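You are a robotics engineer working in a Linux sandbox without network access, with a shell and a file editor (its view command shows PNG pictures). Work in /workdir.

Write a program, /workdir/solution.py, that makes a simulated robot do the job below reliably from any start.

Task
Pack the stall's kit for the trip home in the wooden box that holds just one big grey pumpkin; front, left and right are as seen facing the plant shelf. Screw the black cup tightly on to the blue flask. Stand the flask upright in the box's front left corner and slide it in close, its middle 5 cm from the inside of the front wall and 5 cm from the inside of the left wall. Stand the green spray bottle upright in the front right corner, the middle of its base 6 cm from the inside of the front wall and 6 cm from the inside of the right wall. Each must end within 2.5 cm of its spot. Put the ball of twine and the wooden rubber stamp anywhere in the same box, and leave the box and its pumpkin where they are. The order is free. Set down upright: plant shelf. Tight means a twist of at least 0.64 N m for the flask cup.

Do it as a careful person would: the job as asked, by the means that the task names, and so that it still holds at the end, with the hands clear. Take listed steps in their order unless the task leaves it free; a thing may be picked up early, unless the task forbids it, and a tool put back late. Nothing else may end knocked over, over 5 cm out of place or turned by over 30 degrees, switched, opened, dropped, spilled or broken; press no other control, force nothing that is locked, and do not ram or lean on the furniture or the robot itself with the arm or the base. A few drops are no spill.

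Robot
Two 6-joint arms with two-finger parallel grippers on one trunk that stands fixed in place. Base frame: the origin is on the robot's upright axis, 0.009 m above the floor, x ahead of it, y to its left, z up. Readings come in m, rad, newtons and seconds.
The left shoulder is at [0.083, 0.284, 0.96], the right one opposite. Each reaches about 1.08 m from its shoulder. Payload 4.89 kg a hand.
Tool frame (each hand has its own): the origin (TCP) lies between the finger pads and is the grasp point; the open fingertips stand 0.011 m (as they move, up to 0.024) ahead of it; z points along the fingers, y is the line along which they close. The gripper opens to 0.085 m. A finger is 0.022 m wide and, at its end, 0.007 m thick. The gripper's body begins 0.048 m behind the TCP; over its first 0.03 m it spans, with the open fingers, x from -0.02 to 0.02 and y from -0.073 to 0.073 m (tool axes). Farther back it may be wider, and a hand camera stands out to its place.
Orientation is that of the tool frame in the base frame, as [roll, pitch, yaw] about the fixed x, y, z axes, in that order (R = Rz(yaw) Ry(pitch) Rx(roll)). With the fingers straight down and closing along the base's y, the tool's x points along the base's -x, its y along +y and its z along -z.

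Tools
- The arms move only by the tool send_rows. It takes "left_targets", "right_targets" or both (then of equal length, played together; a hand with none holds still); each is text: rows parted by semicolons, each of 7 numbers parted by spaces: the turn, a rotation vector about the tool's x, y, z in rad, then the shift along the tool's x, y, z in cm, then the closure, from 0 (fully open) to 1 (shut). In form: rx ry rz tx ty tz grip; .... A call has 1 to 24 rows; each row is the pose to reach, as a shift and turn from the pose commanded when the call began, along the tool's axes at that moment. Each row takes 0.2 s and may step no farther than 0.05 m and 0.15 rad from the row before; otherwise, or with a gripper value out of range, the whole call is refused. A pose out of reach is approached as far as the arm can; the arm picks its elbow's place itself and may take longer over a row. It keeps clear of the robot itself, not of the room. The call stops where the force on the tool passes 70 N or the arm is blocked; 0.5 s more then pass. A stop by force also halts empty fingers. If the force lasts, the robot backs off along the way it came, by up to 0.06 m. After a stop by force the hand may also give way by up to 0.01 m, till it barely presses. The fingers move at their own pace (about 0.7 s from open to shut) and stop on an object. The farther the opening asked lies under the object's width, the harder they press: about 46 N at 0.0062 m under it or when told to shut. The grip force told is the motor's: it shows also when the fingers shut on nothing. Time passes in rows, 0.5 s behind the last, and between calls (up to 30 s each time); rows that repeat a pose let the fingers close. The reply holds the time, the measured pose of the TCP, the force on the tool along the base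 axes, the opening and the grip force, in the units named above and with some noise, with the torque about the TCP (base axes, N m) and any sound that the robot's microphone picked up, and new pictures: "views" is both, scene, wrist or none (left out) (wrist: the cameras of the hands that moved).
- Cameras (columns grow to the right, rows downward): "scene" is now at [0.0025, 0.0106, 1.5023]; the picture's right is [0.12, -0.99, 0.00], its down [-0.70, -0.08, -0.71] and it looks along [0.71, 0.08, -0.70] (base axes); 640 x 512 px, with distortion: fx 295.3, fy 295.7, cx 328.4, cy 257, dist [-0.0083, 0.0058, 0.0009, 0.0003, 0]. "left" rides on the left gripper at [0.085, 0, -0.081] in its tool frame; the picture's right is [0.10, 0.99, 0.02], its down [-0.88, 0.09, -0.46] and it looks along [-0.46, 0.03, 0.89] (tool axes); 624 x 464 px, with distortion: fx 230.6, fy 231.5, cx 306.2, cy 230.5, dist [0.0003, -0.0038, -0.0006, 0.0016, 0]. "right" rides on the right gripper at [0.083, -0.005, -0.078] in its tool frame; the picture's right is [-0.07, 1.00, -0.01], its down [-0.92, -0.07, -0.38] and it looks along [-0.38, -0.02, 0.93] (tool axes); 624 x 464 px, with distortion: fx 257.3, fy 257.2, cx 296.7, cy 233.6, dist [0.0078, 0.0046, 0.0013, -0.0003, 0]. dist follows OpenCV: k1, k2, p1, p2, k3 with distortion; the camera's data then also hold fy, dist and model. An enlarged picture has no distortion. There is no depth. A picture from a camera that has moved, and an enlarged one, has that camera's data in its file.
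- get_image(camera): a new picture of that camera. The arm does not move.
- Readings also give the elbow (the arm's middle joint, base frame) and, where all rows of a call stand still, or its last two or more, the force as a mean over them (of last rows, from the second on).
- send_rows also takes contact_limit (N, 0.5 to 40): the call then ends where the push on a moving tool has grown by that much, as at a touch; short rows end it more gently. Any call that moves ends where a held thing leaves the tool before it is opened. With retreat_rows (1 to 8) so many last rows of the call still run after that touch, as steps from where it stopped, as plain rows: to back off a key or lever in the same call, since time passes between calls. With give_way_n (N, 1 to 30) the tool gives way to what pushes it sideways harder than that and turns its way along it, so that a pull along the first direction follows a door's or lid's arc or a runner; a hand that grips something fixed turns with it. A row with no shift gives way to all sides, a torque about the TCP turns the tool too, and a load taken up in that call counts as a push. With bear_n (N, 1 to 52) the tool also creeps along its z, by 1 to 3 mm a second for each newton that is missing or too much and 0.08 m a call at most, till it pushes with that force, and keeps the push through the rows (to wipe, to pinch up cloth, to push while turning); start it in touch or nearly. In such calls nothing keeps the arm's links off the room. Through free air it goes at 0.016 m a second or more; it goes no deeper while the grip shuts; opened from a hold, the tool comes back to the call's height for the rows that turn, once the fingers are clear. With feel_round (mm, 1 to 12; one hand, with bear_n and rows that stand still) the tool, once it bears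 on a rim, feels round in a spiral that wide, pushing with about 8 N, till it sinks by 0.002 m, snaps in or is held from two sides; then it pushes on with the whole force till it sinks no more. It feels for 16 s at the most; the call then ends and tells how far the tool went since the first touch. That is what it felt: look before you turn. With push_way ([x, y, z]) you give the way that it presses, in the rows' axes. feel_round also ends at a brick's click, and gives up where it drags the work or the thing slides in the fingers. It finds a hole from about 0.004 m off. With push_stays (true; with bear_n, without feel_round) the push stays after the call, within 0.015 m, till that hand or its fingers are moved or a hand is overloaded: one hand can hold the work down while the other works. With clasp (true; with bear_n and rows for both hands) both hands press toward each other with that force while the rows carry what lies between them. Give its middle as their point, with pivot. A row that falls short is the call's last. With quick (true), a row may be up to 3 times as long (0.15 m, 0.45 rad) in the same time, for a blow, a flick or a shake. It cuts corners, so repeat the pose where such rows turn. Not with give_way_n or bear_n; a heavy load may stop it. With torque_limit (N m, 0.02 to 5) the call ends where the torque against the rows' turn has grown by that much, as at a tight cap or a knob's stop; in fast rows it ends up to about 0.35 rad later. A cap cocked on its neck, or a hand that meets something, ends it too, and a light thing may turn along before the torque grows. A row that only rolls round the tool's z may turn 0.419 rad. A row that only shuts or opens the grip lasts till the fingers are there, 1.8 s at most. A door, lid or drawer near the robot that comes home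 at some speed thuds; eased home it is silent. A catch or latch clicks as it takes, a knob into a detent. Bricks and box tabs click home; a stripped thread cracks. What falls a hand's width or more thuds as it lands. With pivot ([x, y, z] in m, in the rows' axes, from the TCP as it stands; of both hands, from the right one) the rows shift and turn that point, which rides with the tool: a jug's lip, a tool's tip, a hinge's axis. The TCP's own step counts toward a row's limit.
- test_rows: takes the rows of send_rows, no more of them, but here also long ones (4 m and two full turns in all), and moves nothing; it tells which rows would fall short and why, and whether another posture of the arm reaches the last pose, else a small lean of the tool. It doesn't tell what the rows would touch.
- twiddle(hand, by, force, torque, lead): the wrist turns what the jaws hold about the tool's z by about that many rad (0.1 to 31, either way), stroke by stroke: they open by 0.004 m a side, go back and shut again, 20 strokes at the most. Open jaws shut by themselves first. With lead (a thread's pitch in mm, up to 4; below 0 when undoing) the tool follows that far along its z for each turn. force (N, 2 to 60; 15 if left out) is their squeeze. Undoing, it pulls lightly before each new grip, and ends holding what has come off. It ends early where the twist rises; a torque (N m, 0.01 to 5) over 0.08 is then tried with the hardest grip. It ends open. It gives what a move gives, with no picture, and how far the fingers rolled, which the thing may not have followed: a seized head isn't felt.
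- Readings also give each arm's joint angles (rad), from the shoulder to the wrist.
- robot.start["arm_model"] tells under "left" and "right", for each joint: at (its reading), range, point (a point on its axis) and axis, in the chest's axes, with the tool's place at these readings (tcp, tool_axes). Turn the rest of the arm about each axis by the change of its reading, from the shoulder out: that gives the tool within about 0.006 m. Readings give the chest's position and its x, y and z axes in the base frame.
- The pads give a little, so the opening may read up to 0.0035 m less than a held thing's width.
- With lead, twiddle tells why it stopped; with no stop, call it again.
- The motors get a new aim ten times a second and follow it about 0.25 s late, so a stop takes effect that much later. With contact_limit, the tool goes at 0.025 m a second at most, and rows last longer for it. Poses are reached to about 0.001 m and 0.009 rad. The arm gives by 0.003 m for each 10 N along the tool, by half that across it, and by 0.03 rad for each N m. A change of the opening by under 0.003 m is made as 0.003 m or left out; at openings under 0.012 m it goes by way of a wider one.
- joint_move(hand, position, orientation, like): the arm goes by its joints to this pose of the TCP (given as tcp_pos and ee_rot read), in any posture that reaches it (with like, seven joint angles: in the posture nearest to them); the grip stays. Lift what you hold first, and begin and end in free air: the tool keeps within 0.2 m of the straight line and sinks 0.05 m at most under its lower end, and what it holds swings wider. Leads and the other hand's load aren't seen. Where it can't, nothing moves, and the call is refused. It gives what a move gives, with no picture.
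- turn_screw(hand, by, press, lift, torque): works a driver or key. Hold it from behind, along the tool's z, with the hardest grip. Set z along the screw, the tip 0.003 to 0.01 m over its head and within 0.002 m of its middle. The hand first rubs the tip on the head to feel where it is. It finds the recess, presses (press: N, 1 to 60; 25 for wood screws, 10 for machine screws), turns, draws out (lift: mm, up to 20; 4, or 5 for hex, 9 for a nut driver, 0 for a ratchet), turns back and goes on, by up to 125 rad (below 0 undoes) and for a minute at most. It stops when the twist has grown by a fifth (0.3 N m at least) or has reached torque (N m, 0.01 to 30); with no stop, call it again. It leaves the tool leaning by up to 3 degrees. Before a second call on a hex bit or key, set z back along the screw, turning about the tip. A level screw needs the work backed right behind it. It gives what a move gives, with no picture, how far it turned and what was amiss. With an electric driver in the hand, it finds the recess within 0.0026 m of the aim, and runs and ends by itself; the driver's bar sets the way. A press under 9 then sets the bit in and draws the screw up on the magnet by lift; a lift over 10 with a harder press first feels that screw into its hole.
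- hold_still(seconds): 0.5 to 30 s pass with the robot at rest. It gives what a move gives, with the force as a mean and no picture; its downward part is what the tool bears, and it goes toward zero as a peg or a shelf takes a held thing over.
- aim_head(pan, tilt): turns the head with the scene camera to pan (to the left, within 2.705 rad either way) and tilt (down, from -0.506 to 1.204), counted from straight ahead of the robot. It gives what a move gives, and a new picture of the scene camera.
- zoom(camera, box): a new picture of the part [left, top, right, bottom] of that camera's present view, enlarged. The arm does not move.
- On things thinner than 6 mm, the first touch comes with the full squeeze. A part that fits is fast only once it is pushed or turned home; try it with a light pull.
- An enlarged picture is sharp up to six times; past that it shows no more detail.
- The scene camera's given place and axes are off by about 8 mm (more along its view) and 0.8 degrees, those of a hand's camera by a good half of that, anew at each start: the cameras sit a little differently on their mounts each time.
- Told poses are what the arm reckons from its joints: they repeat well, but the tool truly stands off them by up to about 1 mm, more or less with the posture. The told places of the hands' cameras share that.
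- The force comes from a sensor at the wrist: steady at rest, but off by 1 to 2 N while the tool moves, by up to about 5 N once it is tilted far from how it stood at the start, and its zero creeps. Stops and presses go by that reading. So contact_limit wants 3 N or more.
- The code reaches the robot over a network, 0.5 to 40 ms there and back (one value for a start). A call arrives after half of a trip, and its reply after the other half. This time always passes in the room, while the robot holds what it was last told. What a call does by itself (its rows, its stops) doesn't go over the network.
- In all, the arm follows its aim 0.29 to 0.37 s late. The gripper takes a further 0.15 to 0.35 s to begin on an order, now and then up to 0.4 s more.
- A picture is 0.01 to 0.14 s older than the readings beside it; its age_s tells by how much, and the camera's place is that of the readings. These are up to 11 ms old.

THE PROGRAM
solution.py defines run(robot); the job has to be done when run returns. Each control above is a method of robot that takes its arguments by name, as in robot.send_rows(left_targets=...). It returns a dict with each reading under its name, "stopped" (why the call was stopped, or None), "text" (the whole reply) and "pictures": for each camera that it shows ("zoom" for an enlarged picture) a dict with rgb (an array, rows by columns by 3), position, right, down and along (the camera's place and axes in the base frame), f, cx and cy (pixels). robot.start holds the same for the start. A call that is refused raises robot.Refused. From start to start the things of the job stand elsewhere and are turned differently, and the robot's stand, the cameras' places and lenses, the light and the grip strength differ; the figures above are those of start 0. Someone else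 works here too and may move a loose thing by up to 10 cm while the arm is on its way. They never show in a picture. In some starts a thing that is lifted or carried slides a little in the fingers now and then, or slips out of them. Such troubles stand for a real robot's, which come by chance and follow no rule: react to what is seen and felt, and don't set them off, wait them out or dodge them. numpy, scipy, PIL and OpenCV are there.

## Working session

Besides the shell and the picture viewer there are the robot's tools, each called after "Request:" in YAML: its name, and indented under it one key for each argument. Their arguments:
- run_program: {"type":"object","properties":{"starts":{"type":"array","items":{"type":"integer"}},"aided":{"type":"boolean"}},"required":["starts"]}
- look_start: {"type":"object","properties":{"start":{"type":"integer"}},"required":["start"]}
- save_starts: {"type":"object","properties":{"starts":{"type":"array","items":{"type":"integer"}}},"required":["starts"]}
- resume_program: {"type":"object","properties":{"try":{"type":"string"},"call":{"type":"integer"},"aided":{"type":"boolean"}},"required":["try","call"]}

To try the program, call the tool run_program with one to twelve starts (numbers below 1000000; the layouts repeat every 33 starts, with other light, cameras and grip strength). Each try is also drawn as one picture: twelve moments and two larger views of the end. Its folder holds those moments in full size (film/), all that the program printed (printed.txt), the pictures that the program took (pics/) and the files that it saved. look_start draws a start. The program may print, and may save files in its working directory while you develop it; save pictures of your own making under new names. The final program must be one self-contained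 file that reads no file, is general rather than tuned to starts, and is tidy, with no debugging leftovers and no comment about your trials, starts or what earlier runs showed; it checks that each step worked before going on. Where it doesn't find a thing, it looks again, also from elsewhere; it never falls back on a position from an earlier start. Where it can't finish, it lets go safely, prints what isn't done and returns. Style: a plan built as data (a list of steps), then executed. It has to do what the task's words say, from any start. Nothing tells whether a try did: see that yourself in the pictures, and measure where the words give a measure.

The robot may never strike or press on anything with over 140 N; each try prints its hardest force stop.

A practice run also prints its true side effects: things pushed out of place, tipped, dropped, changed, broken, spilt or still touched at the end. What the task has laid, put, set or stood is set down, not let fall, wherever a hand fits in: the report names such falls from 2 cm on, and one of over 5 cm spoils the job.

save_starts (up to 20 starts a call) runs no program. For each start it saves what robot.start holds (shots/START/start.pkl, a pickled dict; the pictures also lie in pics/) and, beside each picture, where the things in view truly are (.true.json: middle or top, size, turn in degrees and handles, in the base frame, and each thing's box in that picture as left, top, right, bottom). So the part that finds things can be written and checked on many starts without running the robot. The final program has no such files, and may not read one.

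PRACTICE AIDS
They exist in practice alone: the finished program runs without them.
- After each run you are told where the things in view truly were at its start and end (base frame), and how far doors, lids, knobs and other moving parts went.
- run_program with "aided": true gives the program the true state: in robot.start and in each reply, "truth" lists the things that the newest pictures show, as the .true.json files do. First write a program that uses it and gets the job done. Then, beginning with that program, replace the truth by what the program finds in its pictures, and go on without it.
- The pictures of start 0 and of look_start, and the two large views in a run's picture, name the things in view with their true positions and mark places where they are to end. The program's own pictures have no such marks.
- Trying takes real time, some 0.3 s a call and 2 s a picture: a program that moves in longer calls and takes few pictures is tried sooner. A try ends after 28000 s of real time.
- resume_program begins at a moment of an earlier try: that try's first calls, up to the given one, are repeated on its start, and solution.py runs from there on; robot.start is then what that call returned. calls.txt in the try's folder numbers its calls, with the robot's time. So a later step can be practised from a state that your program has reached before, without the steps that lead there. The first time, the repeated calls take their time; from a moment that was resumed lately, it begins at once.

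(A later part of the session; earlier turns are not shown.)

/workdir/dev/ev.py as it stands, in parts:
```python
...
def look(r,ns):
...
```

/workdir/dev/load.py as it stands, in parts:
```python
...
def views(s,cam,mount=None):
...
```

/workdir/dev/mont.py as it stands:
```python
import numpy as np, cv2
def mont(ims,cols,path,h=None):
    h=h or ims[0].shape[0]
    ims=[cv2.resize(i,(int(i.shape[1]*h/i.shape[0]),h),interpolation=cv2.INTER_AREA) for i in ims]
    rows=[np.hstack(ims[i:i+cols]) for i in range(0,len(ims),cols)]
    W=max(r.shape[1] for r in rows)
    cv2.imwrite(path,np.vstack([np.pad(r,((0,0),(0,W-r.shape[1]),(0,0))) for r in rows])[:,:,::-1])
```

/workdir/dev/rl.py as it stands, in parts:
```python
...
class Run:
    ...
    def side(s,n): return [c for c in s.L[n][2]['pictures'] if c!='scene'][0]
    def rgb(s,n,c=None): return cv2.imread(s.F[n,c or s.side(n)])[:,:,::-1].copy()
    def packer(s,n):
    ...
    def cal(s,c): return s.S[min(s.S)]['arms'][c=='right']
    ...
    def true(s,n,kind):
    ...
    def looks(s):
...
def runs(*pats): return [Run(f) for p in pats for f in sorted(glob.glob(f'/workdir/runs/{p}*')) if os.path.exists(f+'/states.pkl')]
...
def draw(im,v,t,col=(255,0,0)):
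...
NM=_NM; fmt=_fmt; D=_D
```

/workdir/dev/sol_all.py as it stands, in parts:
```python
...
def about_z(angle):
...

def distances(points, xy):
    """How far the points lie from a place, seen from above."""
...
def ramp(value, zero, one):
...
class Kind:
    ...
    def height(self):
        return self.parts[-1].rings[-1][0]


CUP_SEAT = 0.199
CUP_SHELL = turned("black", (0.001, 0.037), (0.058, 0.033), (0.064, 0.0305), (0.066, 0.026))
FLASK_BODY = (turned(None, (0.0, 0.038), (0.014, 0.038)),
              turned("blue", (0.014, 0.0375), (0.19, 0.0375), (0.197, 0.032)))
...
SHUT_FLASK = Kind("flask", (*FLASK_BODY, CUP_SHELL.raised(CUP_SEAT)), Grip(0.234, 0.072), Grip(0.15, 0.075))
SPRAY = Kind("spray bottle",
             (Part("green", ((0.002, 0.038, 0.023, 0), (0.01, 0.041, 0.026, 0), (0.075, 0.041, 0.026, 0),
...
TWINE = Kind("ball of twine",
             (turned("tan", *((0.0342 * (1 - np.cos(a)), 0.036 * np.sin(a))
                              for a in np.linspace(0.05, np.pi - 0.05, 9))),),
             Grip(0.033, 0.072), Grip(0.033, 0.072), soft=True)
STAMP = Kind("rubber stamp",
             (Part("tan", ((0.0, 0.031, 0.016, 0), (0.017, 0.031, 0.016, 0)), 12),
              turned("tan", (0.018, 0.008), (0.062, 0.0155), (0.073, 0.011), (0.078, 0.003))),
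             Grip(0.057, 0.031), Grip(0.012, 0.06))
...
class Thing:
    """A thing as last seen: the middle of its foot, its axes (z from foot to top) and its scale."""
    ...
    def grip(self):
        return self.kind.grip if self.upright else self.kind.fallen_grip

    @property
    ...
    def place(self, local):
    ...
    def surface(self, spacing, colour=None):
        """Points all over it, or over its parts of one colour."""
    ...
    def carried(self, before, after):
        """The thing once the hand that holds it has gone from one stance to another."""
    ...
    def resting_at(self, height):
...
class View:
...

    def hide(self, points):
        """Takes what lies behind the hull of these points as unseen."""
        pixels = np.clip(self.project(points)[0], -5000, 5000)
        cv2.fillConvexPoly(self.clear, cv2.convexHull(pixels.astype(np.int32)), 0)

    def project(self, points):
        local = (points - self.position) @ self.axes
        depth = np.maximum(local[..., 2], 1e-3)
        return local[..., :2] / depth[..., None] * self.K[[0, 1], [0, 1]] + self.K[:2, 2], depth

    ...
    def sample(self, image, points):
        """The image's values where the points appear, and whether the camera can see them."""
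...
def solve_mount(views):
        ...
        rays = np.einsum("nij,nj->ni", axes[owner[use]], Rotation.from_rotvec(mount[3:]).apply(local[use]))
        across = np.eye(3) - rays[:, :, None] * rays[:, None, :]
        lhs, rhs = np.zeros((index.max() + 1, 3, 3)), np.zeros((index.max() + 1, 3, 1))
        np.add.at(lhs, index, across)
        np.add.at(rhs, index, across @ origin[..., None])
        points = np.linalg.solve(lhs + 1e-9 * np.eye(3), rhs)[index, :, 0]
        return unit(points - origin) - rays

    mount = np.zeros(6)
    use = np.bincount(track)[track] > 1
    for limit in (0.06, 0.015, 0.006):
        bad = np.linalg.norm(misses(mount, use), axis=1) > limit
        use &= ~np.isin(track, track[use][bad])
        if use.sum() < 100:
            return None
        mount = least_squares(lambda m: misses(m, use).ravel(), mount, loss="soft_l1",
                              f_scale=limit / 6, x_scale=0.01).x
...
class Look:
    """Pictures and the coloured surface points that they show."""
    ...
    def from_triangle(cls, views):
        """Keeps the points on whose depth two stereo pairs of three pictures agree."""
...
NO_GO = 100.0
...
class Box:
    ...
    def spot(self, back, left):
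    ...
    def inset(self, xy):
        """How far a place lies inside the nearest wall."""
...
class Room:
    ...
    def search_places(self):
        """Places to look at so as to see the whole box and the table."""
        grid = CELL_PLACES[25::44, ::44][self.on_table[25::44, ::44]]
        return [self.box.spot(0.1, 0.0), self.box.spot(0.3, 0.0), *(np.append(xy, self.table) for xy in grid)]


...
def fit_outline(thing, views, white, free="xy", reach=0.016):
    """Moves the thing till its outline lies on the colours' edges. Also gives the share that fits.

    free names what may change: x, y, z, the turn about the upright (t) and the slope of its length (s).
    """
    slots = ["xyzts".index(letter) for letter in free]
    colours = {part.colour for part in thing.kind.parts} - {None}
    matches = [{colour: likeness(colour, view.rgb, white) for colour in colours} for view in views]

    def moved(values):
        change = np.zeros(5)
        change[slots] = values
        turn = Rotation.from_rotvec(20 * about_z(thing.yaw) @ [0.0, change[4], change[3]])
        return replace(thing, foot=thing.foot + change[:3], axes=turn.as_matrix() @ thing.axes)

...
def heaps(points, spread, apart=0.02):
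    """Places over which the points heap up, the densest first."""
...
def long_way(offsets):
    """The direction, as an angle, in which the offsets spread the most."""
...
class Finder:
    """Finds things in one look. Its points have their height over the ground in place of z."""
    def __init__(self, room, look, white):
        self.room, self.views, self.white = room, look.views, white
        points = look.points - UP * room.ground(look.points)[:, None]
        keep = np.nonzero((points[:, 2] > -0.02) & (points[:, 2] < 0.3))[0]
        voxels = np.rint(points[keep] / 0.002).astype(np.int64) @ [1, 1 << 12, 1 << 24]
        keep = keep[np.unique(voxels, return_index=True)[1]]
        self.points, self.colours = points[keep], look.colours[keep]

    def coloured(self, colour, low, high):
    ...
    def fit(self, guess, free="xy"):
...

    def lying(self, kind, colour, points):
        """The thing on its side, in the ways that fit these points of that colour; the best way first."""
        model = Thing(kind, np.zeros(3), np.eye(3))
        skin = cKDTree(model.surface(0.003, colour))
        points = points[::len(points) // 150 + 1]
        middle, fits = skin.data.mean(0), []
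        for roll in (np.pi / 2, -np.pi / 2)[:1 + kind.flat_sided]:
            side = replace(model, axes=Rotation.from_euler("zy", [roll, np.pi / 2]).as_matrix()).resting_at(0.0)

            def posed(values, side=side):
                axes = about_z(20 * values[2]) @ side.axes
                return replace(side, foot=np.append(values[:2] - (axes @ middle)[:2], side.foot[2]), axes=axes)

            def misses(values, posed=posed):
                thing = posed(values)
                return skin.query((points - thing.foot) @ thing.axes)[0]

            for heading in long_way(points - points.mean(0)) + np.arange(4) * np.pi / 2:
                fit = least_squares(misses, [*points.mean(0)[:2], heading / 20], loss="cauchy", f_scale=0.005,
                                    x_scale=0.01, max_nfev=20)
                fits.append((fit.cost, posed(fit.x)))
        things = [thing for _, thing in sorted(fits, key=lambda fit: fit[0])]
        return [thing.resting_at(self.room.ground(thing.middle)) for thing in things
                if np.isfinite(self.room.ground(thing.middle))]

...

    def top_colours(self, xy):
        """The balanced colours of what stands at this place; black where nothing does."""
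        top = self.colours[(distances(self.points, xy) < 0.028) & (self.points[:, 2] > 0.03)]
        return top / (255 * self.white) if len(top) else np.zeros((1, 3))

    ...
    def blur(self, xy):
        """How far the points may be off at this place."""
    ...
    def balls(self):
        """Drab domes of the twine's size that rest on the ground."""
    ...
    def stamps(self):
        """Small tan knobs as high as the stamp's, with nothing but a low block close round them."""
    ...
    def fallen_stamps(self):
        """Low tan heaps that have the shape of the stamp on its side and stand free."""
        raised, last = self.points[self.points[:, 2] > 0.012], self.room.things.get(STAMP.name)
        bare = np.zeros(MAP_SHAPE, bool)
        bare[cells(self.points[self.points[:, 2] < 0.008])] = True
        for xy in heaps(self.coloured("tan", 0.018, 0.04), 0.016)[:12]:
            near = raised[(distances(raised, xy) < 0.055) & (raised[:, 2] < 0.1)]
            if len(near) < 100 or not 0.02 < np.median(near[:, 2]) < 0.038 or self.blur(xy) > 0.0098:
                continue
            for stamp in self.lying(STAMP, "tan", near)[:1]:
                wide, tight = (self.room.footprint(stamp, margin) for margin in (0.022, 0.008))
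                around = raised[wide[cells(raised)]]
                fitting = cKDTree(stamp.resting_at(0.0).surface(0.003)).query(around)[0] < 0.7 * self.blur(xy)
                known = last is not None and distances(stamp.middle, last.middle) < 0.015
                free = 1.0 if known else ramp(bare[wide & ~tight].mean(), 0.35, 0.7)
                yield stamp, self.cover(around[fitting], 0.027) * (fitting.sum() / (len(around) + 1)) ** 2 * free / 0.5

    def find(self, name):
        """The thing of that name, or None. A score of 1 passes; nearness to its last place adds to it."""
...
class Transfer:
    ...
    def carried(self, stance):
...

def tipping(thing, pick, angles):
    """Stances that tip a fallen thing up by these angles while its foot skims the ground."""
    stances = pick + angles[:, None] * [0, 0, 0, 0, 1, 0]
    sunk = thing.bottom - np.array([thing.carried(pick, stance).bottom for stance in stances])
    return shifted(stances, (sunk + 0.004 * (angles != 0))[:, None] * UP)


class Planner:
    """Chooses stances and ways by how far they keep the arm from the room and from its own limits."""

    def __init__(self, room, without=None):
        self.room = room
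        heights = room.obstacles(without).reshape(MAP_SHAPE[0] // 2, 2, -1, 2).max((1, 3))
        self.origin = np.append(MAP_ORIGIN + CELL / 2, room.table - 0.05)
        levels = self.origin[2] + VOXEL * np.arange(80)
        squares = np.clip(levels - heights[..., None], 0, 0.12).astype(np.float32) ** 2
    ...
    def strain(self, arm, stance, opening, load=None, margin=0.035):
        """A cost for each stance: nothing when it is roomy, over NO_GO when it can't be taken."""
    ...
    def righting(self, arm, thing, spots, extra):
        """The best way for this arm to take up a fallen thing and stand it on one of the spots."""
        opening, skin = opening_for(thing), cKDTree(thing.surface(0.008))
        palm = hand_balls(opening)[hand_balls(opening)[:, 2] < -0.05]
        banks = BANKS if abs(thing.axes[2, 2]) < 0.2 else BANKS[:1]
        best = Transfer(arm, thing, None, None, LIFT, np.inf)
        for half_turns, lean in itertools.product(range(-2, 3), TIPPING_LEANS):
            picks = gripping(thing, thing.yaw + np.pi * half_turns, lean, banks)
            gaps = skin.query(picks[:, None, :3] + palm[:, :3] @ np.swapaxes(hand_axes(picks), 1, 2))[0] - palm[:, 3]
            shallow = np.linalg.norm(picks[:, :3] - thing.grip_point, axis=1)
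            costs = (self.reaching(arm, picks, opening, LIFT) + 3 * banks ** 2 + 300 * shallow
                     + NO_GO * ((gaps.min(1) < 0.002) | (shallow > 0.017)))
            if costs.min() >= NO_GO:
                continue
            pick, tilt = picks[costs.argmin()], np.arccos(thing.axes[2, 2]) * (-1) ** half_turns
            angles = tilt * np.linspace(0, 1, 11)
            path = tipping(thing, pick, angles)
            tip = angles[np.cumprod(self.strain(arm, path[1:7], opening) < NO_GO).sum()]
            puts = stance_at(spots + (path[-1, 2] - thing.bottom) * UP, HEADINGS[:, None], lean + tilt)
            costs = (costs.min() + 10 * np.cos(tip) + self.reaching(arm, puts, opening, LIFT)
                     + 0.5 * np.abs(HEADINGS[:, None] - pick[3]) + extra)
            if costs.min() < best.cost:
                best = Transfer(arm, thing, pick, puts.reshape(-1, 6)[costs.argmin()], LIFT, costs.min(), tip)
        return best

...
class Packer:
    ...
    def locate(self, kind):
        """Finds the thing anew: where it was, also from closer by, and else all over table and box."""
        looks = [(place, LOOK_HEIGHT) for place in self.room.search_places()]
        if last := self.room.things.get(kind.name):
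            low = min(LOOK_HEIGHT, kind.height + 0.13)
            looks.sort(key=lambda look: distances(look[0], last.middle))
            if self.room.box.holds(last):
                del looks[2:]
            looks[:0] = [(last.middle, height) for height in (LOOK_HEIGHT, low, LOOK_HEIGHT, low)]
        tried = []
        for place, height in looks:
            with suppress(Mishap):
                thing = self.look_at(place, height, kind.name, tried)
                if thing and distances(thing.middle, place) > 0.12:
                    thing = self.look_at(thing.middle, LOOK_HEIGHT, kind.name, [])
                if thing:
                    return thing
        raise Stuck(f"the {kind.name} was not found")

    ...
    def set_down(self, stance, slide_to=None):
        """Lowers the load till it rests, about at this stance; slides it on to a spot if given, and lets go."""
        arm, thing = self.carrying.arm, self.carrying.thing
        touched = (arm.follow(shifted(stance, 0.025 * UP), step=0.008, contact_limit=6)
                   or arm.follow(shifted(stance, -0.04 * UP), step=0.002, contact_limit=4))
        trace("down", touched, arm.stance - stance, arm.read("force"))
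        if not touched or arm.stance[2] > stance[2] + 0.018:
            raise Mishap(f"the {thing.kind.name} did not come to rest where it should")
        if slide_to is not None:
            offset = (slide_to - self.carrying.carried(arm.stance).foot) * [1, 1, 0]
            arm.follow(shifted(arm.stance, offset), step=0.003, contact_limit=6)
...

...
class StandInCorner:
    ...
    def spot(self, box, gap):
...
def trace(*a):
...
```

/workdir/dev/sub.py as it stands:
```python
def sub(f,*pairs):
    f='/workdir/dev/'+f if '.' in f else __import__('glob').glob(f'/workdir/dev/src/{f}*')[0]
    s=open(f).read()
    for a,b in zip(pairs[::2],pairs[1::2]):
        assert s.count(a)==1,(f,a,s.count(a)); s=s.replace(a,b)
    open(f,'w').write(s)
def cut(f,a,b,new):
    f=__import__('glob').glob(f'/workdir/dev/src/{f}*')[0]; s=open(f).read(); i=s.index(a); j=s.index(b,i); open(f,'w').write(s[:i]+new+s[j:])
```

View /tmp/a.png

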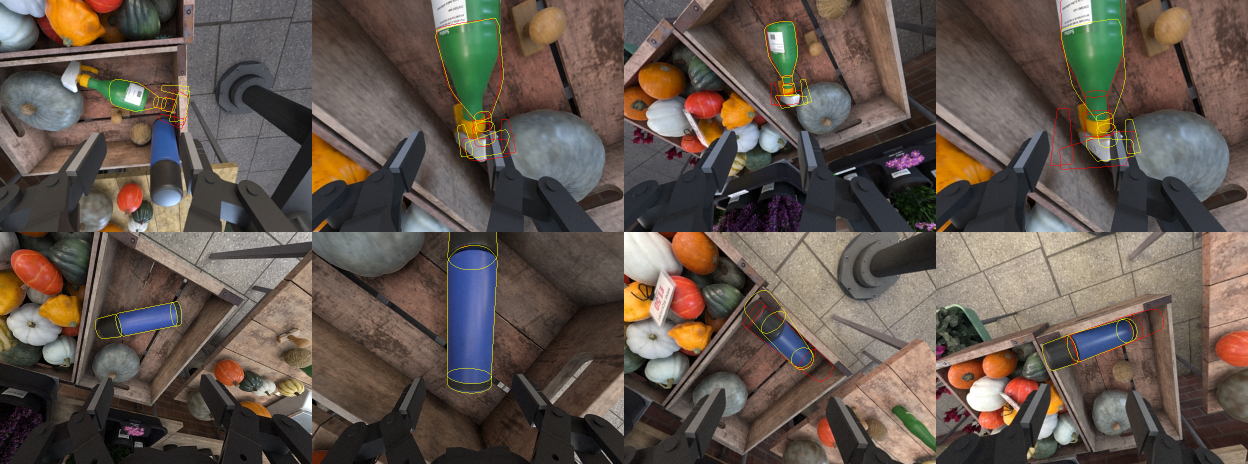

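```bash
cd /workdir/dev; python - <<'E'
from rl import *
for nm in ['011','012','013','014','015','016','017']:
    try: r=Run(nm+'_start3')
    except Exception as e: print(nm,'x',e, len(glob.glob(f'/workdir/runs/{nm}_start3/pics/*png'))); continue
    print(r.name,[(n,k[0],nm[0],r.TT[n][NM[nm]]['tilt']) for n,k,nm in r.looks() if NM[nm] in r.TT[n] and r.TT[n][NM[nm]]['tilt']>10 and nm[0]!='b'][:14])
E
```

```text
011_start3 [(175, 'f', 'r', 89), (179, 'f', 'r', 89), (183, 'f', 'r', 89), (188, 'f', 'r', 89), (192, 'f', 'r', 89), (196, 'f', 'r', 89), (201, 'f', 'r', 89), (205, 'f', 'r', 89), (209, 'f', 'r', 89), (213, 'f', 'r', 89), (217, 'f', 'r', 89), (221, 'f', 'r', 89), (225, 'f', 'r', 89), (230, 'f', 'r', 89)]
012 x pop from empty list 0
013_start3 [(12, 'f', 'r', 89), (16, 'f', 's', 95), (20, 'f', 's', 95), (44, 'f', 's', 95), (51, 'c', 's', 95), (63, 'f', 's', 95), (72, 'f', 's', 95), (80, 'f', 'r', 89), (100, 'f', 'r', 89), (120, 'f', 'r', 89), (124, 'f', 's', 95), (130, 'c', 's', 95), (142, 'f', 's', 95), (192, 'f', 'r', 89)]
014_start3 [(12, 'f', 'r', 89), (16, 'f', 's', 95), (20, 'f', 's', 95), (40, 'f', 's', 95), (44, 'f', 's', 95), (48, 'f', 'f', 29), (52, 'f', 'f', 29), (57, 'f', 'f', 29), (61, 'f', 'f', 29), (67, 'c', 'f', 29), (76, 'f', 's', 95), (80, 'f', 'f', 29), (85, 'c', 'f', 29), (94, 'f', 's', 95)]
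015_start3 [(8, 'f', 's', 95), (13, 'c', 's', 95)]
016_start3 [(8, 'f', 's', 95), (13, 'c', 's', 95), (57, 'f', 'r', 89), (62, 'c', 'r', 89), (66, 'f', 'r', 89), (71, 'c', 'r', 89), (75, 'f', 'r', 89), (80, 'c', 'r', 89), (98, 'f', 'r', 89), (103, 'c', 'r', 89), (107, 'f', 'r', 89), (112, 'c', 'r', 89), (116, 'f', 'r', 89), (121, 'c', 'r', 89)]
017_start3 [(32, 'f', 'r', 89), (36, 'f', 's', 95), (42, 'f', 's', 95), (46, 'f', 's', 95), (51, 'f', 's', 95), (55, 'f', 's', 95), (59, 'f', 's', 95), (63, 'f', 's', 95), (68, 'f', 's', 95), (72, 'f', 's', 95), (77, 'f', 's', 95), (81, 'f', 's', 95), (85, 'f', 's', 95), (89, 'f', 's', 95)]
```

```bash
cd /workdir/dev; python - <<'E'
from sub import *
cut('50','    def lying(self','    def top_colours','''    def toppled(self, kind, colour, points):
        """The thing lying or, if it is tall, leaning, in the ways that fit these points; the best way first."""
        model = Thing(kind, np.zeros(3), np.eye(3))
        skin, whole = cKDTree(model.surface(0.003, colour)), model.surface(0.02)
        points, middle = points[::len(points) // 150 + 1], skin.data.mean(0)

        def posed(values):
            axes = Rotation.from_euler("zyz", 20 * values[2:]).as_matrix()
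            return Thing(kind, np.append(values[:2] - axes[:2] @ middle, -(whole @ axes[2]).min()), axes)

        def misses(values):
            thing = posed(values)
            flatness = 0.0 if kind.tall else 50 * (values[2:4] - np.pi / 40)
            return np.append(skin.query((points - thing.foot) @ thing.axes)[0], flatness)

        rolls = np.radians((-135, -45, 45, 135) if kind.flat_sided else (90,))
        tilts = np.radians((88, 45) if kind.tall else (90,))
        headings = long_way(points - points.mean(0)) + np.arange(4) * np.pi / 2
        fits = [least_squares(misses, [*points.mean(0)[:2], *np.divide(angles, 20)], loss="cauchy", f_scale=0.005,
                              x_scale=0.01, max_nfev=20) for angles in itertools.product(rolls, tilts, headings)]
        ways = []
        for thing in (posed(fit.x) for fit in sorted(fits, key=lambda fit: fit.cost)):
            ground = self.room.ground(thing.middle)
            if np.isfinite(ground) and all(np.linalg.norm(thing.axes - way.axes) > 0.8 for way in ways):
                ways.append(thing.resting_at(ground))
        return ways

    def solidity(self, thing):
        """The share of the points seen within the thing's outline that lie on it rather than behind it."""
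        view = self.views[0]
        shape = np.zeros_like(view.clear)
        for part in thing.kind.parts:
            cv2.fillConvexPoly(shape, view.hull(thing.place(part.points())), 1)
        within = self.places[view.sample(cv2.erode(shape, np.ones((5, 5))), self.places)[0] > 0]
        skin = cKDTree(thing.surface(0.004))
        gaps, nearest = skin.query(within)
        on = gaps < 2 * self.blur(thing.middle[:2])
        behind = ~on & (view.project(within)[1] > view.project(skin.data[nearest])[1])
        return on.sum() / (on.sum() + behind.sum() + 1)

    def fallen(self, kind, colour):
        """The toppled thing wherever its colour shows, with how well its outline and its bulk fit."""
        points = self.coloured(colour, 0.012, 0.3)
        for xy in heaps(points, 0.022, kind.height / 2)[:4]:
            near = points[distances(points, xy) < 0.75 * kind.height]
            if len(near) >= 60 and np.percentile(near[:, 2], 90) > 0.022:
                for guess in self.toppled(kind, colour, near)[:4]:
                    if not guess.upright:
                        thing, share = self.fit(self.fit(guess, "xyt")[0], "xyztsr")
                        trace("candidate", thing, share, self.solidity(thing), thing.bottom - guess.bottom)
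                        if abs(thing.bottom - guess.bottom) < 0.015 and not thing.upright:
                            yield thing.resting_at(guess.bottom), share * ramp(self.solidity(thing), 0.0, 0.9)

''')
sub('50','self.lying(STAMP','self.toppled(STAMP','''        self.points, self.colours = points[keep], look.colours[keep]
''','''        self.places, self.points, self.colours = look.points[keep], points[keep], look.colours[keep]
''','''x, y, z, the turn about the upright (t) and the slope of its length (s).''','''x, y, z, the turn about the upright (t), its slope (s) and its roll (r).''',
'"xyzts".index','"xyztsr".index','np.zeros(5)','np.zeros(6)','axes=turn.as_matrix() @ thing.axes)','axes=turn.as_matrix() @ thing.axes @ about_z(20 * change[5]))')
cut('20','    def hide(self','    def project','''    def hull(self, points):
        return cv2.convexHull(np.clip(self.project(points)[0], -5000, 5000).astype(np.int32))

    def hide(self, points):
        """Takes what lies behind the hull of these points as unseen."""
        cv2.fillConvexPoly(self.clear, self.hull(points), 0)

''')
sub('15','''        return self.parts[-1].rings[-1][0]
''','''        return self.parts[-1].rings[-1][0]

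    @property
    def tall(self):
        return self.height > 0.15
''')
E
cat > t1.py <<'E'
from rl import *
np.set_printoptions(precision=2,suppress=True,linewidth=220)
ims=[]
S,Fl='spray bottle','flask'
CASES=[('020_start37',n,S) for n in (444,453,457,466)]+[('020_start38',n,Fl) for n in (130,135)]+[('020_start35',n,Fl) for n in (130,309)]+[('014_start3',n,Fl) for n in (48,57,67)]+[('013_start3',n,S) for n in (20,51,130)]+[('016_start3',13,S),('017_start3',55,S)]
C=[]; sol_all.trace=lambda *a:C.append(a)
for nm,n,name in CASES:
    r=Run(nm); p=r.packer(n-1); V=[r.view(k) for k in (n-2,n-1,n)]; F=Finder(p.room,Look.from_triangle(V),r.cal(r.side(n))[1]); C.clear(); t0=time.time()
    t=F.find(name); im=V[0].rgb.copy(); T=r.TT[n][NM[name]]
    print(nm,n,T['tilt'],t and round(np.degrees(np.arccos(t.axes[2,2]))),'%.1fs'%(time.time()-t0),'up',[f'{a[2]:.2f}/{F.solidity(a[1]):.2f}' for a in C if len(a)==3 and a[1].upright and a[2]>.7][:2],' '.join(f'| {a[2]:.2f} {a[3]:.2f} dz{1e3*a[4]:.0f} y{np.degrees(a[1].yaw):.0f}' for a in sorted([a for a in C if len(a)==5],key=lambda a:-a[2]*a[3])[:4]))
    if t: draw(im,V[0],t,(255,255,0))
    ims.append(cv2.resize(im,None,fx=.5,fy=.5,interpolation=cv2.INTER_AREA)[:,:,::-1])
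cv2.imwrite('/tmp/a.png',np.vstack([np.hstack(ims[k:k+4]) for k in (0,4,8,12)]))
E
python t1.py
```

```text
020_start37 444 86 81 1.6s up [] | 0.71 1.00 dz-4 y-25 | 0.70 1.00 dz-5 y-24 | 0.58 0.89 dz34 y-21 | 0.58 0.89 dz34 y-21
020_start37 453 86 85 1.4s up [] | 0.64 0.95 dz-2 y-22 | 0.50 0.68 dz-28 y-26 | 0.44 0.74 dz-35 y-25 | 0.19 0.20 dz16 y152
020_start37 457 86 84 1.6s up [] | 0.75 1.00 dz-7 y-22 | 0.67 1.00 dz-6 y-23 | 0.63 0.97 dz-7 y-22 | 0.50 0.94 dz-2 y-22
020_start37 466 86 85 1.5s up [] | 0.66 0.96 dz-1 y-23 | 0.66 0.96 dz-1 y-22 | 0.47 0.80 dz-18 y-22 | 0.52 0.72 dz-27 y-25
020_start38 130 90 92 1.8s up [] | 0.58 0.73 dz-0 y-53 | 0.58 0.71 dz2 y-53 | 0.51 0.81 dz0 y-50 | 0.50 0.82 dz1 y-50
020_start38 135 90 89 2.0s up [] | 0.87 0.65 dz-0 y-51 | 0.87 0.54 dz-1 y129 | 0.70 0.66 dz1 y-51 | 0.85 0.54 dz-0 y129
020_start35 130 59 58 2.2s up [] | 0.72 0.79 dz-2 y-106 | 0.62 0.76 dz-9 y-108 | 0.53 0.88 dz-32 y-115 | 0.53 0.86 dz-33 y-115
020_start35 309 59 58 2.1s up [] | 0.70 0.91 dz-6 y-107 | 0.69 0.90 dz-6 y-107 | 0.59 0.91 dz-2 y-107 | 0.53 0.94 dz-37 y-121
014_start3 48 29 None 1.3s up [] | 0.98 0.83 dz23 y87 | 0.98 0.83 dz23 y87 | 0.87 0.83 dz26 y86 | 0.51 0.87 dz-23 y-171
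014_start3 57 29 151 1.0s up ['0.85/0.69'] | 0.98 0.93 dz23 y86 | 0.73 0.91 dz32 y86 | 0.58 1.00 dz10 y-94
014_start3 67 29 151 1.7s up ['1.14/0.70', '1.23/0.58'] | 1.00 0.95 dz22 y87 | 1.00 0.95 dz21 y87 | 0.99 0.95 dz21 y87 | 0.91 0.93 dz26 y86
013_start3 20 95 94 1.8s up [] | 0.76 1.00 dz-4 y45 | 0.56 1.00 dz-4 y42 | 0.28 0.57 dz16 y-164 | 0.31 0.48 dz5 y-116
013_start3 51 95 94 1.5s up [] | 0.83 0.93 dz-2 y45 | 0.61 0.84 dz-15 y43 | 0.23 0.09 dz-34 y166 | 0.20 0.07 dz-20 y164
013_start3 130 95 94 1.8s up [] | 0.89 0.96 dz-2 y29 | 0.89 0.96 dz-2 y29 | 0.76 0.96 dz-2 y28 | 0.75 0.96 dz-2 y28
016_start3 13 95 95 1.5s up ['1.27/0.43', '0.92/0.57'] | 0.90 0.96 dz-2 y45 | 0.89 0.96 dz-2 y45 | 0.78 0.95 dz-1 y44 | 0.78 0.95 dz-1 y44
017_start3 55 95 None 0.2s up [] 
```

View /tmp/a.png

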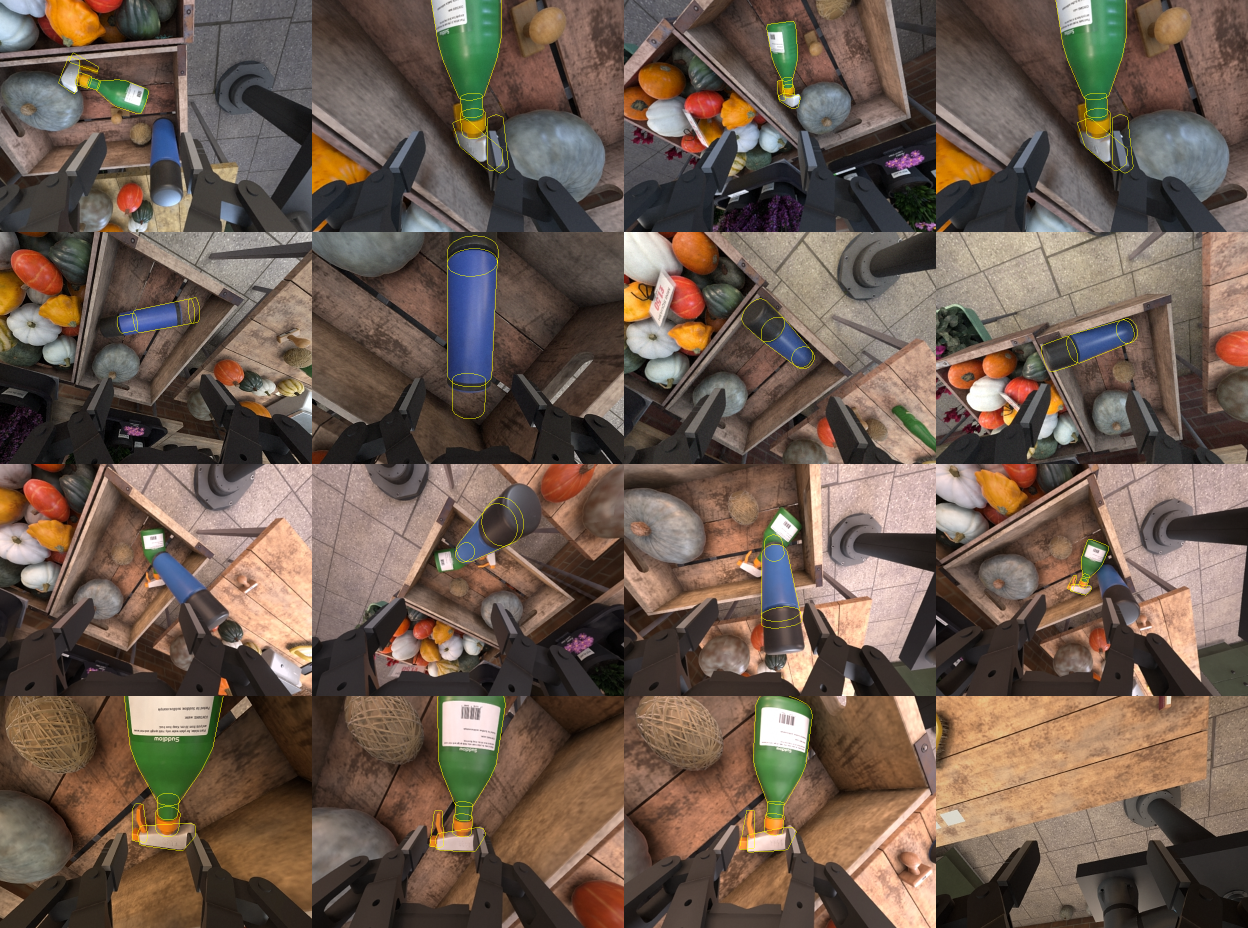

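```bash
cd /workdir/dev; python - <<'E'
from sub import *
cut('50','    def solidity(self','    def fallen(self','''    def solidity(self, thing):
        """The share of the points seen within the outline of the thing's top part that lie on it, not behind it."""
        view, top = self.views[0], thing.place(thing.kind.parts[-1].points(spacing=0.004))
        shape = cv2.fillConvexPoly(np.zeros_like(view.clear), view.hull(top), 1)
        within = self.places[np.logical_and(*view.sample(cv2.erode(shape, np.ones((5, 5))), self.places))]
        gaps, nearest = cKDTree(top).query(within)
        on = gaps < 3 * self.blur(thing.middle[:2])
        behind = ~on & (view.project(within)[1] > view.project(top[nearest])[1])
        return (on.sum() + 10) / (on.sum() + behind.sum() + 15)

''')
sub('50','''        self.places, self.points, self.colours = look.points[keep], points[keep], look.colours[keep]
''','''        self.points, self.colours = points[keep], look.colours[keep]
''','self.room, self.views, self.white = room, look.views, white','self.room, self.views, self.places, self.white = room, look.views, look.points, white',
'''                        if abs(thing.bottom - guess.bottom) < 0.015 and not thing.upright:
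                            yield thing.resting_at(guess.bottom), share * ramp(self.solidity(thing), 0.0, 0.9)
''','''                        rise = thing.bottom - guess.bottom
                        if -0.015 < rise < 0.15 * kind.height and thing.axes[2, 2] > -0.3 and not thing.upright:
                            share *= ramp(self.solidity(thing), -0.2, 0.7)
                            yield thing if rise > 0.01 else thing.resting_at(guess.bottom), share
''')
E
python t1.py
```

```text
020_start37 444 86 81 1.6s up [] | 0.71 0.99 dz-4 y-25 | 0.70 0.99 dz-5 y-24 | 0.58 0.99 dz34 y-21 | 0.58 0.99 dz34 y-21
020_start37 453 86 85 1.4s up [] | 0.64 0.99 dz-2 y-22 | 0.19 0.67 dz16 y152 | 0.50 0.19 dz-28 y-26 | 0.44 0.22 dz-35 y-25
020_start37 457 86 84 1.5s up [] | 0.75 0.99 dz-7 y-22 | 0.67 0.99 dz-6 y-23 | 0.63 0.99 dz-7 y-22 | 0.50 0.94 dz-2 y-22
020_start37 466 86 85 1.4s up [] | 0.66 1.00 dz-1 y-22 | 0.66 0.99 dz-1 y-23 | 0.47 0.62 dz-18 y-22 | 0.52 0.22 dz-27 y-25
020_start38 130 90 92 1.8s up [] | 0.58 0.94 dz-0 y-53 | 0.58 0.93 dz2 y-53 | 0.51 0.99 dz0 y-50 | 0.50 0.99 dz1 y-50
020_start38 135 90 91 2.0s up [] | 0.87 0.94 dz-0 y-51 | 0.70 0.83 dz1 y-51 | 0.56 0.88 dz-5 y129 | 0.87 0.40 dz-1 y129
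020_start35 130 59 58 2.2s up [] | 0.72 0.96 dz-2 y-106 | 0.62 0.98 dz-9 y-108 | 0.58 0.97 dz-8 y-108 | 0.57 0.97 dz-7 y-108
020_start35 309 59 58 2.0s up [] | 0.70 0.99 dz-6 y-107 | 0.69 0.99 dz-6 y-107 | 0.59 0.99 dz-2 y-107 | 0.53 0.92 dz-37 y-121
014_start3 48 29 28 1.3s up [] | 0.98 0.67 dz23 y87 | 0.98 0.67 dz23 y87 | 0.87 0.67 dz26 y86 | 0.51 0.90 dz-23 y-171
014_start3 57 29 29 1.0s up ['0.85/0.78'] | 0.98 0.99 dz23 y86 | 0.73 0.99 dz32 y86 | 0.58 0.99 dz10 y-94
014_start3 67 29 28 1.7s up ['1.14/0.11', '1.23/0.08'] | 1.00 0.96 dz22 y87 | 1.00 0.96 dz21 y87 | 0.99 0.96 dz21 y87 | 0.67 0.99 dz-14 y-93
013_start3 20 95 94 1.8s up [] | 0.76 0.99 dz-4 y45 | 0.56 0.99 dz-4 y42 | 0.31 0.29 dz5 y-116 | 0.28 0.04 dz16 y-164
013_start3 51 95 94 1.5s up [] | 0.83 1.00 dz-2 y45 | 0.61 0.79 dz-15 y43 | 0.23 0.98 dz-34 y166 | 0.20 1.00 dz-20 y164
013_start3 130 95 94 1.8s up [] | 0.89 1.00 dz-2 y29 | 0.89 1.00 dz-2 y29 | 0.76 1.00 dz-2 y28 | 0.75 1.00 dz-2 y28
016_start3 13 95 95 1.5s up ['1.27/0.67', '0.92/0.01'] | 0.90 0.99 dz-2 y45 | 0.89 0.99 dz-2 y45 | 0.78 0.99 dz-1 y44 | 0.78 0.99 dz-1 y44
017_start3 55 95 None 0.2s up [] 
```

```bash
cd /workdir/dev; python - <<'E'
from sub import *
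sub('15','''    @property
    def yaw(self):''','''    @property
    def leaning(self):
        return not self.upright and self.axes[2, 2] > 0.3

    @property
    def yaw(self):''','''        return self.kind.grip if self.upright else self.kind.fallen_grip
''','''        by_top = self.upright or (self.leaning and not self.kind.flat_sided)
        return self.kind.grip if by_top else self.kind.fallen_grip
''')
cut('70','def tipping(','class Planner','''def tipping(thing, pick, angles):
    """Stances that tip a fallen thing up by these angles. Its foot stays if it leans, else it skims the ground."""
    stances = pick + angles[:, None] * [0, 0, 0, 0, 1, 0]
    for stance, angle in zip(stances, angles):
        tipped = thing.carried(pick, stance)
        stance[:2] += (thing.foot - tipped.foot)[:2] * thing.leaning
        stance[2] += thing.bottom - tipped.bottom + 0.004 * (angle != 0)
    return stances


''')
sub('70','''            tip = angles[np.cumprod(self.strain(arm, path[1:7], opening) < NO_GO).sum()]
''','''            tip = angles[np.cumprod(self.strain(arm, path[1:None if thing.leaning else 7], opening) < NO_GO).sum()]
''','10 * np.cos(tip)','10 * abs(np.sin(tilt - tip))')
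sub('80','stance[2] + 0.018:','stance[2] + (0.018 if thing.upright else 0.06):')
E
cat t_right.py | head -40
cat > t3.py <<'E'
from rl import *
C=[]; sol_all.trace=lambda *a:C.append(a)
for r in runs('020_start42','020_start37','020_start34'):
    o=[]
    for n,k,name in r.looks():
        if name!='ball of twine' or n>600: continue
        p=r.packer(n-1); t=r.true(n,TWINE); v=r.view(n-2)
        if p.room.box.inset(t.foot)<0 or not v.sample(v.clear,t.middle[None])[1][0] or np.linalg.norm(v.position-t.middle)>.62: continue
        F=Finder(p.room,Look.from_triangle([r.view(j) for j in (n-2,n-1,n)]),r.cal(r.side(n))[1])
        sc=[s for b,s in F.balls() if distances(b.foot,t.foot)<.02]
        o.append(f"{n}:{max(sc,default=-1):.2f}({(distances(F.points,t.foot)<.035).sum()})")
    print(r.name,*o)
E
python t3.py
```

```text
from rl import *
# feasibility of standing up things that lie about in the box or on the table
rng=np.random.default_rng(1)
for rn in('011_start3','011_start16'):
  r=Run(rn); n=[n for n,k,s in r.ev if k=='step' and 'spray' in s][0]
  for kind,side,where in((SPRAY,-1,'box'),(SHUT_FLASK,1,'box'),(SPRAY,-1,'table'),(SHUT_FLASK,1,'table'),(CUP,1,'table'))[:int((sys.argv+[9])[1])]:
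    p=r.packer(n); room=p.room; room.things={}; H=room.obstacles(kind.name); o=[]; t0=time.time(); sp=room.table_spots(.03); sp=sp[sp[:,1]<.5]
    while len(o)<14:
        a=rng.uniform(-np.pi,np.pi); ax=about_z(a)@Rotation.from_euler('zy',[rng.choice([-1,1])*np.pi/2,np.radians(95 if side<0 else 90)]).as_matrix()
        t=Thing(kind,room.box.spot(.08+rng.normal(0,.05),side*.08+rng.normal(0,.05)),ax).resting_at(room.box.origin[2]) if where=='box' else Thing(kind,sp[rng.integers(len(sp))],ax).resting_at(room.table); S=t.surface(.01)
        if (room.box.inset(S).min()<0 if where=='box' else room.from_edge(t.middle)<.03) or (H[cells(S)]-S[:,2]).max()>.02: continue
        o.append(min((setting_aside(p,arm,t,lambda s:0).cost,arm.side[0]) for arm in p.arms))
    print(kind.name,where,' '.join(f'{s}{c:.0f}' for c,s in sorted(o)),f'{time.time()-t0:.0f}s')
020_start42 228:0.28(116) 265:-1.00(0) 278:0.59(141) 287:-1.00(0) 437:-1.00(85) 474:-1.00(0) 487:0.43(66) 496:-1.00(0)
020_start37 199:-1.00(57) 247:0.90(827) 576:-1.00(0) 589:-1.00(0) 594:-1.00(105)
020_start34 204:-1.00(0) 251:1.81(955) 256:2.18(1139) 271:2.29(1065) 388:2.23(1026)
```

```bash
cd /workdir/dev; python - <<'E'
from sub import *
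sub('40','''        return [self.box.spot(0.1, 0.0), self.box.spot(0.3, 0.0), *(np.append(xy, self.table) for xy in grid)]
''','''        in_box = [self.box.spot(back, left) for back in (0.06, 0.22, 0.4) for left in (-0.1, 0.1)]
        return in_box + [np.append(xy, self.table) for xy in grid]
''')
sub('80','''                del looks[2:]
''','''                looks = [look for look in looks if self.room.box.inset(look[0]) > 0]
''')
sub('50','< 0.7 * self.blur(xy)','< 0.003 + self.blur(xy) / 3')
E
cat ev.py fp.py | cut -c1-230
cat > t3.py <<'E'
from rl import *
for r in [Run('016_start3'),Run('013_start3'),Run('020_start38')]:
    o=[]
    for n,k,name in r.looks():
        if name!='rubber stamp' or r.TT[n][name]['tilt']<20 or n>500: continue
        p=r.packer(n-1); t=np.array(r.TT[n][name]['centre'])
        F=Finder(p.room,Look.from_triangle([r.view(j) for j in (n-2,n-1,n)]),r.cal(r.side(n))[1])
        S=list(F.stamps()); sc=[s for b,s in S if distances(b.middle,t)<.03]; fp=[s for b,s in S if distances(b.middle,t)>.03]
        o.append(f"{n}{k[0]}:{max(sc,default=-1):.2f}/{max(fp,default=0):.2f}")
    print(r.name,*o)
E
python t3.py
```

```text
from rl import *
# ev.py KINDWORD runs... : true score / error and best false score for each look at that kind, plus surveys
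kinds=[k for k in KIND if any(w in k for w in (sys.argv+[''])[1].split(','))]
def look(r,ns):
    Ls=[]
    for n in ns:
        V=[r.view(j) for j in (n-2,n-1,n)]; fn=f'/tmp/lk_{r.name}_{n}.npz'
        if not os.path.exists(fn): l=Look.from_triangle(V); np.savez(fn,p=l.points,c=l.colours)
        z=np.load(fn); Ls.append(Look(V,z['p'],z['c']))
    return Look.joined(Ls)
if __name__=='__main__':
  for r in runs(*sys.argv[2:]):
    n0=min(r.S); sv=[n for n,c in r.F if c=='left' and 0<n<=n0][2::3]
    for name in kinds:
        o=f'{r.name[:3]}/{r.name[9:]} {name[-5:]}:'; worst=(0,0)
        for n,k,nm in [(n0,'survey',name)]+list(r.looks()):
            if nm!=name and not os.environ.get('ALL'): continue
            p=r.packer(n)
            if k=='survey' or nm!=name: p.room.things.pop(name,None)
            F=Finder(p.room,look(r,sv if k=='survey' else [n]),r.cal(r.side(n))[1]); t=r.true(n,KIND[name])
            C=list({CUP.name:F.cups,FLASK.name:F.flasks,SPRAY.name:F.bottles,TWINE.name:F.balls,STAMP.name:F.stamps}[name]())
            good=[c for c in C if distances(c[0].middle,t.middle)<.025]; bad=max([c[1] for c in C if distances(c[0].middle,t.middle)>=.025]+[0]); worst=max(worst,(bad,n))
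            if nm!=name: continue
            if good:
                g=max(good,key=lambda c:c[1]); o+=f' {k[0]}{n if g[1]<1.15 else ""}:{g[1]:.1f}/{1e3*distances(g[0].middle,t.middle):.0f}'
                if name==SPRAY.name: o+=f'/{(np.degrees(g[0].yaw-t.yaw)+180)%360-180:.0f}d'
                if name==TWINE.name: o+=f'/{72*(g[0].scale-t.scale):+.0f}'
            else: o+=f' {k[0]}{n}:NONE'
        print(o,f'| false {worst[0]:.2f}@{worst[1]}')
from ev import *
# fp.py kindword threshold runs : montage of false candidates (top) and weak true ones
name=[k for k in KIND if sys.argv[1] in k][0]; thr=float(sys.argv[2]); ims=[]
for r in runs(*sys.argv[3:]):
    n0=min(r.S); sv=[n for n,c in r.F if c=='left' and 0<n<=n0][2::3]
    for n,k,nm in [(n0,'survey',name)]+list(r.looks()):
        p=r.packer(n)
        if k=='survey' or nm!=name: p.room.things.pop(name,None)
        L=look(r,sv if k=='survey' else [n]); F=Finder(p.room,L,r.cal(r.side(n))[1]); t=r.true(n,KIND[name])
        for c,s in {CUP.name:F.cups,FLASK.name:F.flasks,SPRAY.name:F.bottles,TWINE.name:F.balls,STAMP.name:F.stamps}[name]():
            ok=distances(c.middle,t.middle)<.025
            if not ok and s>thr and np.isfinite(c.foot[2]):
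                v=min(L.views,key=lambda v:distances(v.position,c.middle)); u=np.clip(v.project(c.middle)[0],0,[623,463])
                im=cv2.resize(cv2.getRectSubPix(v.rgb,(80,80),tuple(map(float,u))),(160,160)); cv2.putText(im,f'{r.name[9:]}@{n}{k[0]} {s:.2f}{"" if c.upright else "L"}',(2,12),0,.42,(255,255,0)); ims.append((s,im))
ims=[im for s,im in sorted(ims,key=lambda x:-x[0])][:8]; print(len(ims)); ims=ims or [np.zeros((160,160,3),np.uint8)]
ims+=[np.zeros((160,160,3),np.uint8)]*(-len(ims)%8)
cv2.imwrite(f'/tmp/fp_{sys.argv[1]}.png',np.vstack([np.hstack(ims[i:i+8]) for i in range(0,len(ims),8)])[:,:,::-1])
016_start3 57f:1.30/0.06 62c:1.27/0.00 66f:1.53/0.22 71c:1.47/0.00 75f:1.32/0.55 80c:1.50/0.00 98f:1.33/0.34 103c:1.42/0.00 107f:1.64/0.27 112c:1.24/0.00 116f:1.37/0.75 121c:1.43/0.00 125f:1.74/0.48 130c:1.11/0.00 134f:1.74/0.00 139c:1.31/0.00 143f:1.54/0.50 148c:1.57/0.00 185f:1.32/0.00 190c:1.32/0.00 194f:1.29/0.46 199c:1.72/0.00 203f:1.47/0.51 208c:1.75/0.00 212f:1.56/0.32 217c:1.06/0.00 221f:1.51/0.52 226c:1.58/0.00 230f:1.42/0.65 235c:1.60/0.00 239f:1.45/0.55 244c:1.23/0.00 248f:1.79/0.55 253c:1.05/0.00 257f:1.40/0.00 262c:1.65/0.00
013_start3 12f:1.58/0.35 80f:1.57/0.17 100f:1.76/0.01 120f:1.46/0.07 192f:1.26/0.13 209f:1.72/0.30
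020_start38 349f:1.29/0.14 454f:0.93/0.34
```

```bash
cd /workdir/dev; python -c "import rl"; sed -i 's/^open(\x27\/workdir\/dev\/sol_all.py\x27/if not os.environ.get("NOW"): open(\x27\/workdir\/dev\/sol_all.py\x27/' rl.py; export NOW=1; (timeout 570 python ev.py cup,stamp 019 > /tmp/e1.txt 2>&1 &  timeout 570 python ev.py flask,bottle 019 > /tmp/e2.txt 2>&1; wait); cat /tmp/e1.txt /tmp/e2.txt | sed 's/019.//' | sort -k2,2 | cut -c1-170
```

```text
25 cup: s:1.6/0 f:2.1/1 c:2.0/0 | false 0.45@46
26 cup: s:2.0/2 f:2.3/1 c:2.4/1 | false 0.52@46
27 cup: s:1.7/1 f:1.8/1 c:2.0/1 | false 0.92@54
29 cup: s:2.2/0 f:2.3/2 c:2.4/1 | false 0.39@46
31 cup: s:1.7/1 f:2.2/0 c:2.1/1 | false 1.04@54
32 cup: s:2.3/1 f:2.3/1 c:2.3/1 | false 0.81@54
36 cup: s:2.4/1 f:2.5/1 c:2.5/1 | false 1.14@59
47 cup: s:2.4/0 f:2.5/1 c:2.5/0 | false 0.71@46
61 cup: s:1.8/1 f:2.3/1 c:2.2/1 | false 0.69@54
63 cup: s:1.7/1 f:1.7/2 c:1.8/1 | false 0.36@46
25 flask: s:2.6/0 f:2.8/1 f:2.5/0 c:2.1/3 c:1.7/2 f:2.7/1 c:2.7/1 f:2.6/1 f:2.4/1 | false 0.81@89
26 flask: s:2.7/1 f:2.7/2 f:2.5/1 c:2.2/2 c:1.5/1 f:2.7/2 c:2.7/0 f:2.6/1 f:2.3/1 | false 0.47@89
27 flask: s:2.4/1 f:2.8/0 f:2.4/1 c:2.1/2 c:1.8/1 f:2.7/1 c:2.8/1 f:2.6/0 f:2.3/0 | false 0.49@88
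29 flask: s:2.4/1 f:2.6/1 f:2.3/1 c:2.2/3 c:1.3/1 f:2.5/0 c:2.6/1 f:2.0/1 f:2.3/1 | false 0.29@89
31 flask: s:2.4/1 f:2.7/1 f:2.3/0 c:2.1/5 c:1.3/1 f:2.6/0 c:2.6/0 f:2.4/0 f:2.2/1 | false 0.00@255
32 flask: s:2.5/1 f:2.7/1 f:2.2/1 c:2.1/3 c89:1.1/1 f:2.5/1 c:2.7/1 f:2.3/1 f:2.2/1 | false 0.00@224
36 flask: s:2.4/1 f:2.7/1 f:2.2/1 c:2.1/3 c:1.7/1 f:2.5/1 c:2.7/1 f:2.4/1 f:2.3/1 | false 0.00@200
47 flask: s:2.5/0 f:2.6/1 f:2.3/0 c:2.5/5 c:1.6/0 f:2.5/1 c:2.7/0 f:2.5/1 f:2.3/1 | false 0.90@89
61 flask: s:2.4/1 f:2.7/1 f:2.3/0 c:2.1/3 c:1.4/1 f:2.5/1 c:2.6/1 f:2.5/0 f:2.3/0 | false 0.24@111
63 flask: s:2.7/1 f:2.7/0 f:2.5/0 c:2.1/3 c:1.9/0 f:2.7/1 c:2.8/1 f:2.5/1 f:2.2/1 | false 0.84@89
25 ottle: s:2.0/0/-1d f:2.1/1/-2d c:2.3/0/-1d f:2.0/1/-0d c:2.3/1/0d f:2.0/1/-0d f:1.8/2/-1d | false 0.49@46
26 ottle: s:1.8/3/-1d f:1.9/2/-1d c:2.3/1/0d f:2.1/2/0d c:2.3/2/0d f:2.2/1/-1d c:2.3/1/-1d f:2.0/1/-0d f:1.8/2/-2d | false 0.60@195
27 ottle: s:1.7/1/-0d f:1.7/1/-0d c:1.9/1/1d f:1.7/1/-0d c:1.6/1/-0d f:1.8/1/-1d f:1.8/1/-0d | false 0.49@46
29 ottle: s:1.5/1/-1d f:1.7/0/-1d c:1.7/1/-0d f:1.4/3/1d f:1.7/2/-1d | false 0.00@218
31 ottle: s:1.8/1/-1d f:1.9/1/-0d c:2.0/1/-1d f:1.5/4/-1d f:1.6/1/-1d | false 0.59@46
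32 ottle: s:1.7/1/-0d f:1.8/1/-1d c:2.2/1/0d f:1.9/1/0d c:2.0/1/-0d f:1.9/1/-1d f:1.7/3/-0d | false 0.22@184
36 ottle: s:1.5/1/-0d f:1.9/3/-1d c:1.9/2/-0d f:1.9/1/0d f:1.8/1/-1d | false 0.80@46
47 ottle: s:1.5/2/0d f:1.9/2/-1d c:2.1/1/-0d f:2.1/2/-1d c:2.2/1/-0d f:1.9/1/-0d f:1.7/2/-1d | false 0.16@201
61 ottle: s:1.8/0/-1d f:1.8/0/-1d c:1.6/0/-1d f:1.6/0/-1d c:1.9/0/-0d f:1.8/1/-0d f:1.6/1/-0d | false 0.07@205
63 ottle: s:1.9/1/-1d f:2.0/1/-1d c:2.1/1/-0d f:1.9/1/0d c:1.8/2/0d f:2.0/2/-0d f:1.6/2/0d | false 0.62@46
25 stamp: s:1.6/1 f:1.7/2 c:1.7/1 f:1.7/2 f:1.7/2 | false 0.53@187
26 stamp: s:1.6/0 f:1.7/1 c:1.7/0 f:1.7/3 f:1.7/0 | false 0.53@174
27 stamp: s:1.6/2 f:1.7/1 c:1.7/1 f:1.7/3 f:1.7/3 | false 1.05@213
29 stamp: s:1.6/2 f:1.7/2 c:1.7/1 f:1.7/1 f:1.6/3 | false 1.34@156
31 stamp: s:1.7/2 f:1.7/1 c:1.4/1 f:1.7/3 f:1.7/1 | false 0.66@46
32 stamp: s:1.7/2 f:1.7/3 c:1.4/1 f:1.7/2 f:1.7/5 | false 0.44@46
36 stamp: s:1.6/3 f:1.7/4 c:1.7/2 f:1.7/2 f:1.7/6 | false 0.66@171
47 stamp: s:1.7/1 f:1.3/4 c:1.7/2 f:1.7/1 f254:1.0/4 | false 0.52@46
61 stamp: s:1.6/2 f:1.7/2 c:1.7/1 f:1.6/2 f:1.7/2 | false 0.60@46
63 stamp: s:1.7/1 f:1.7/2 c:1.7/0 f:1.7/1 c:1.7/2 f:1.6/3 f:1.7/4 | false 0.35@254
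```

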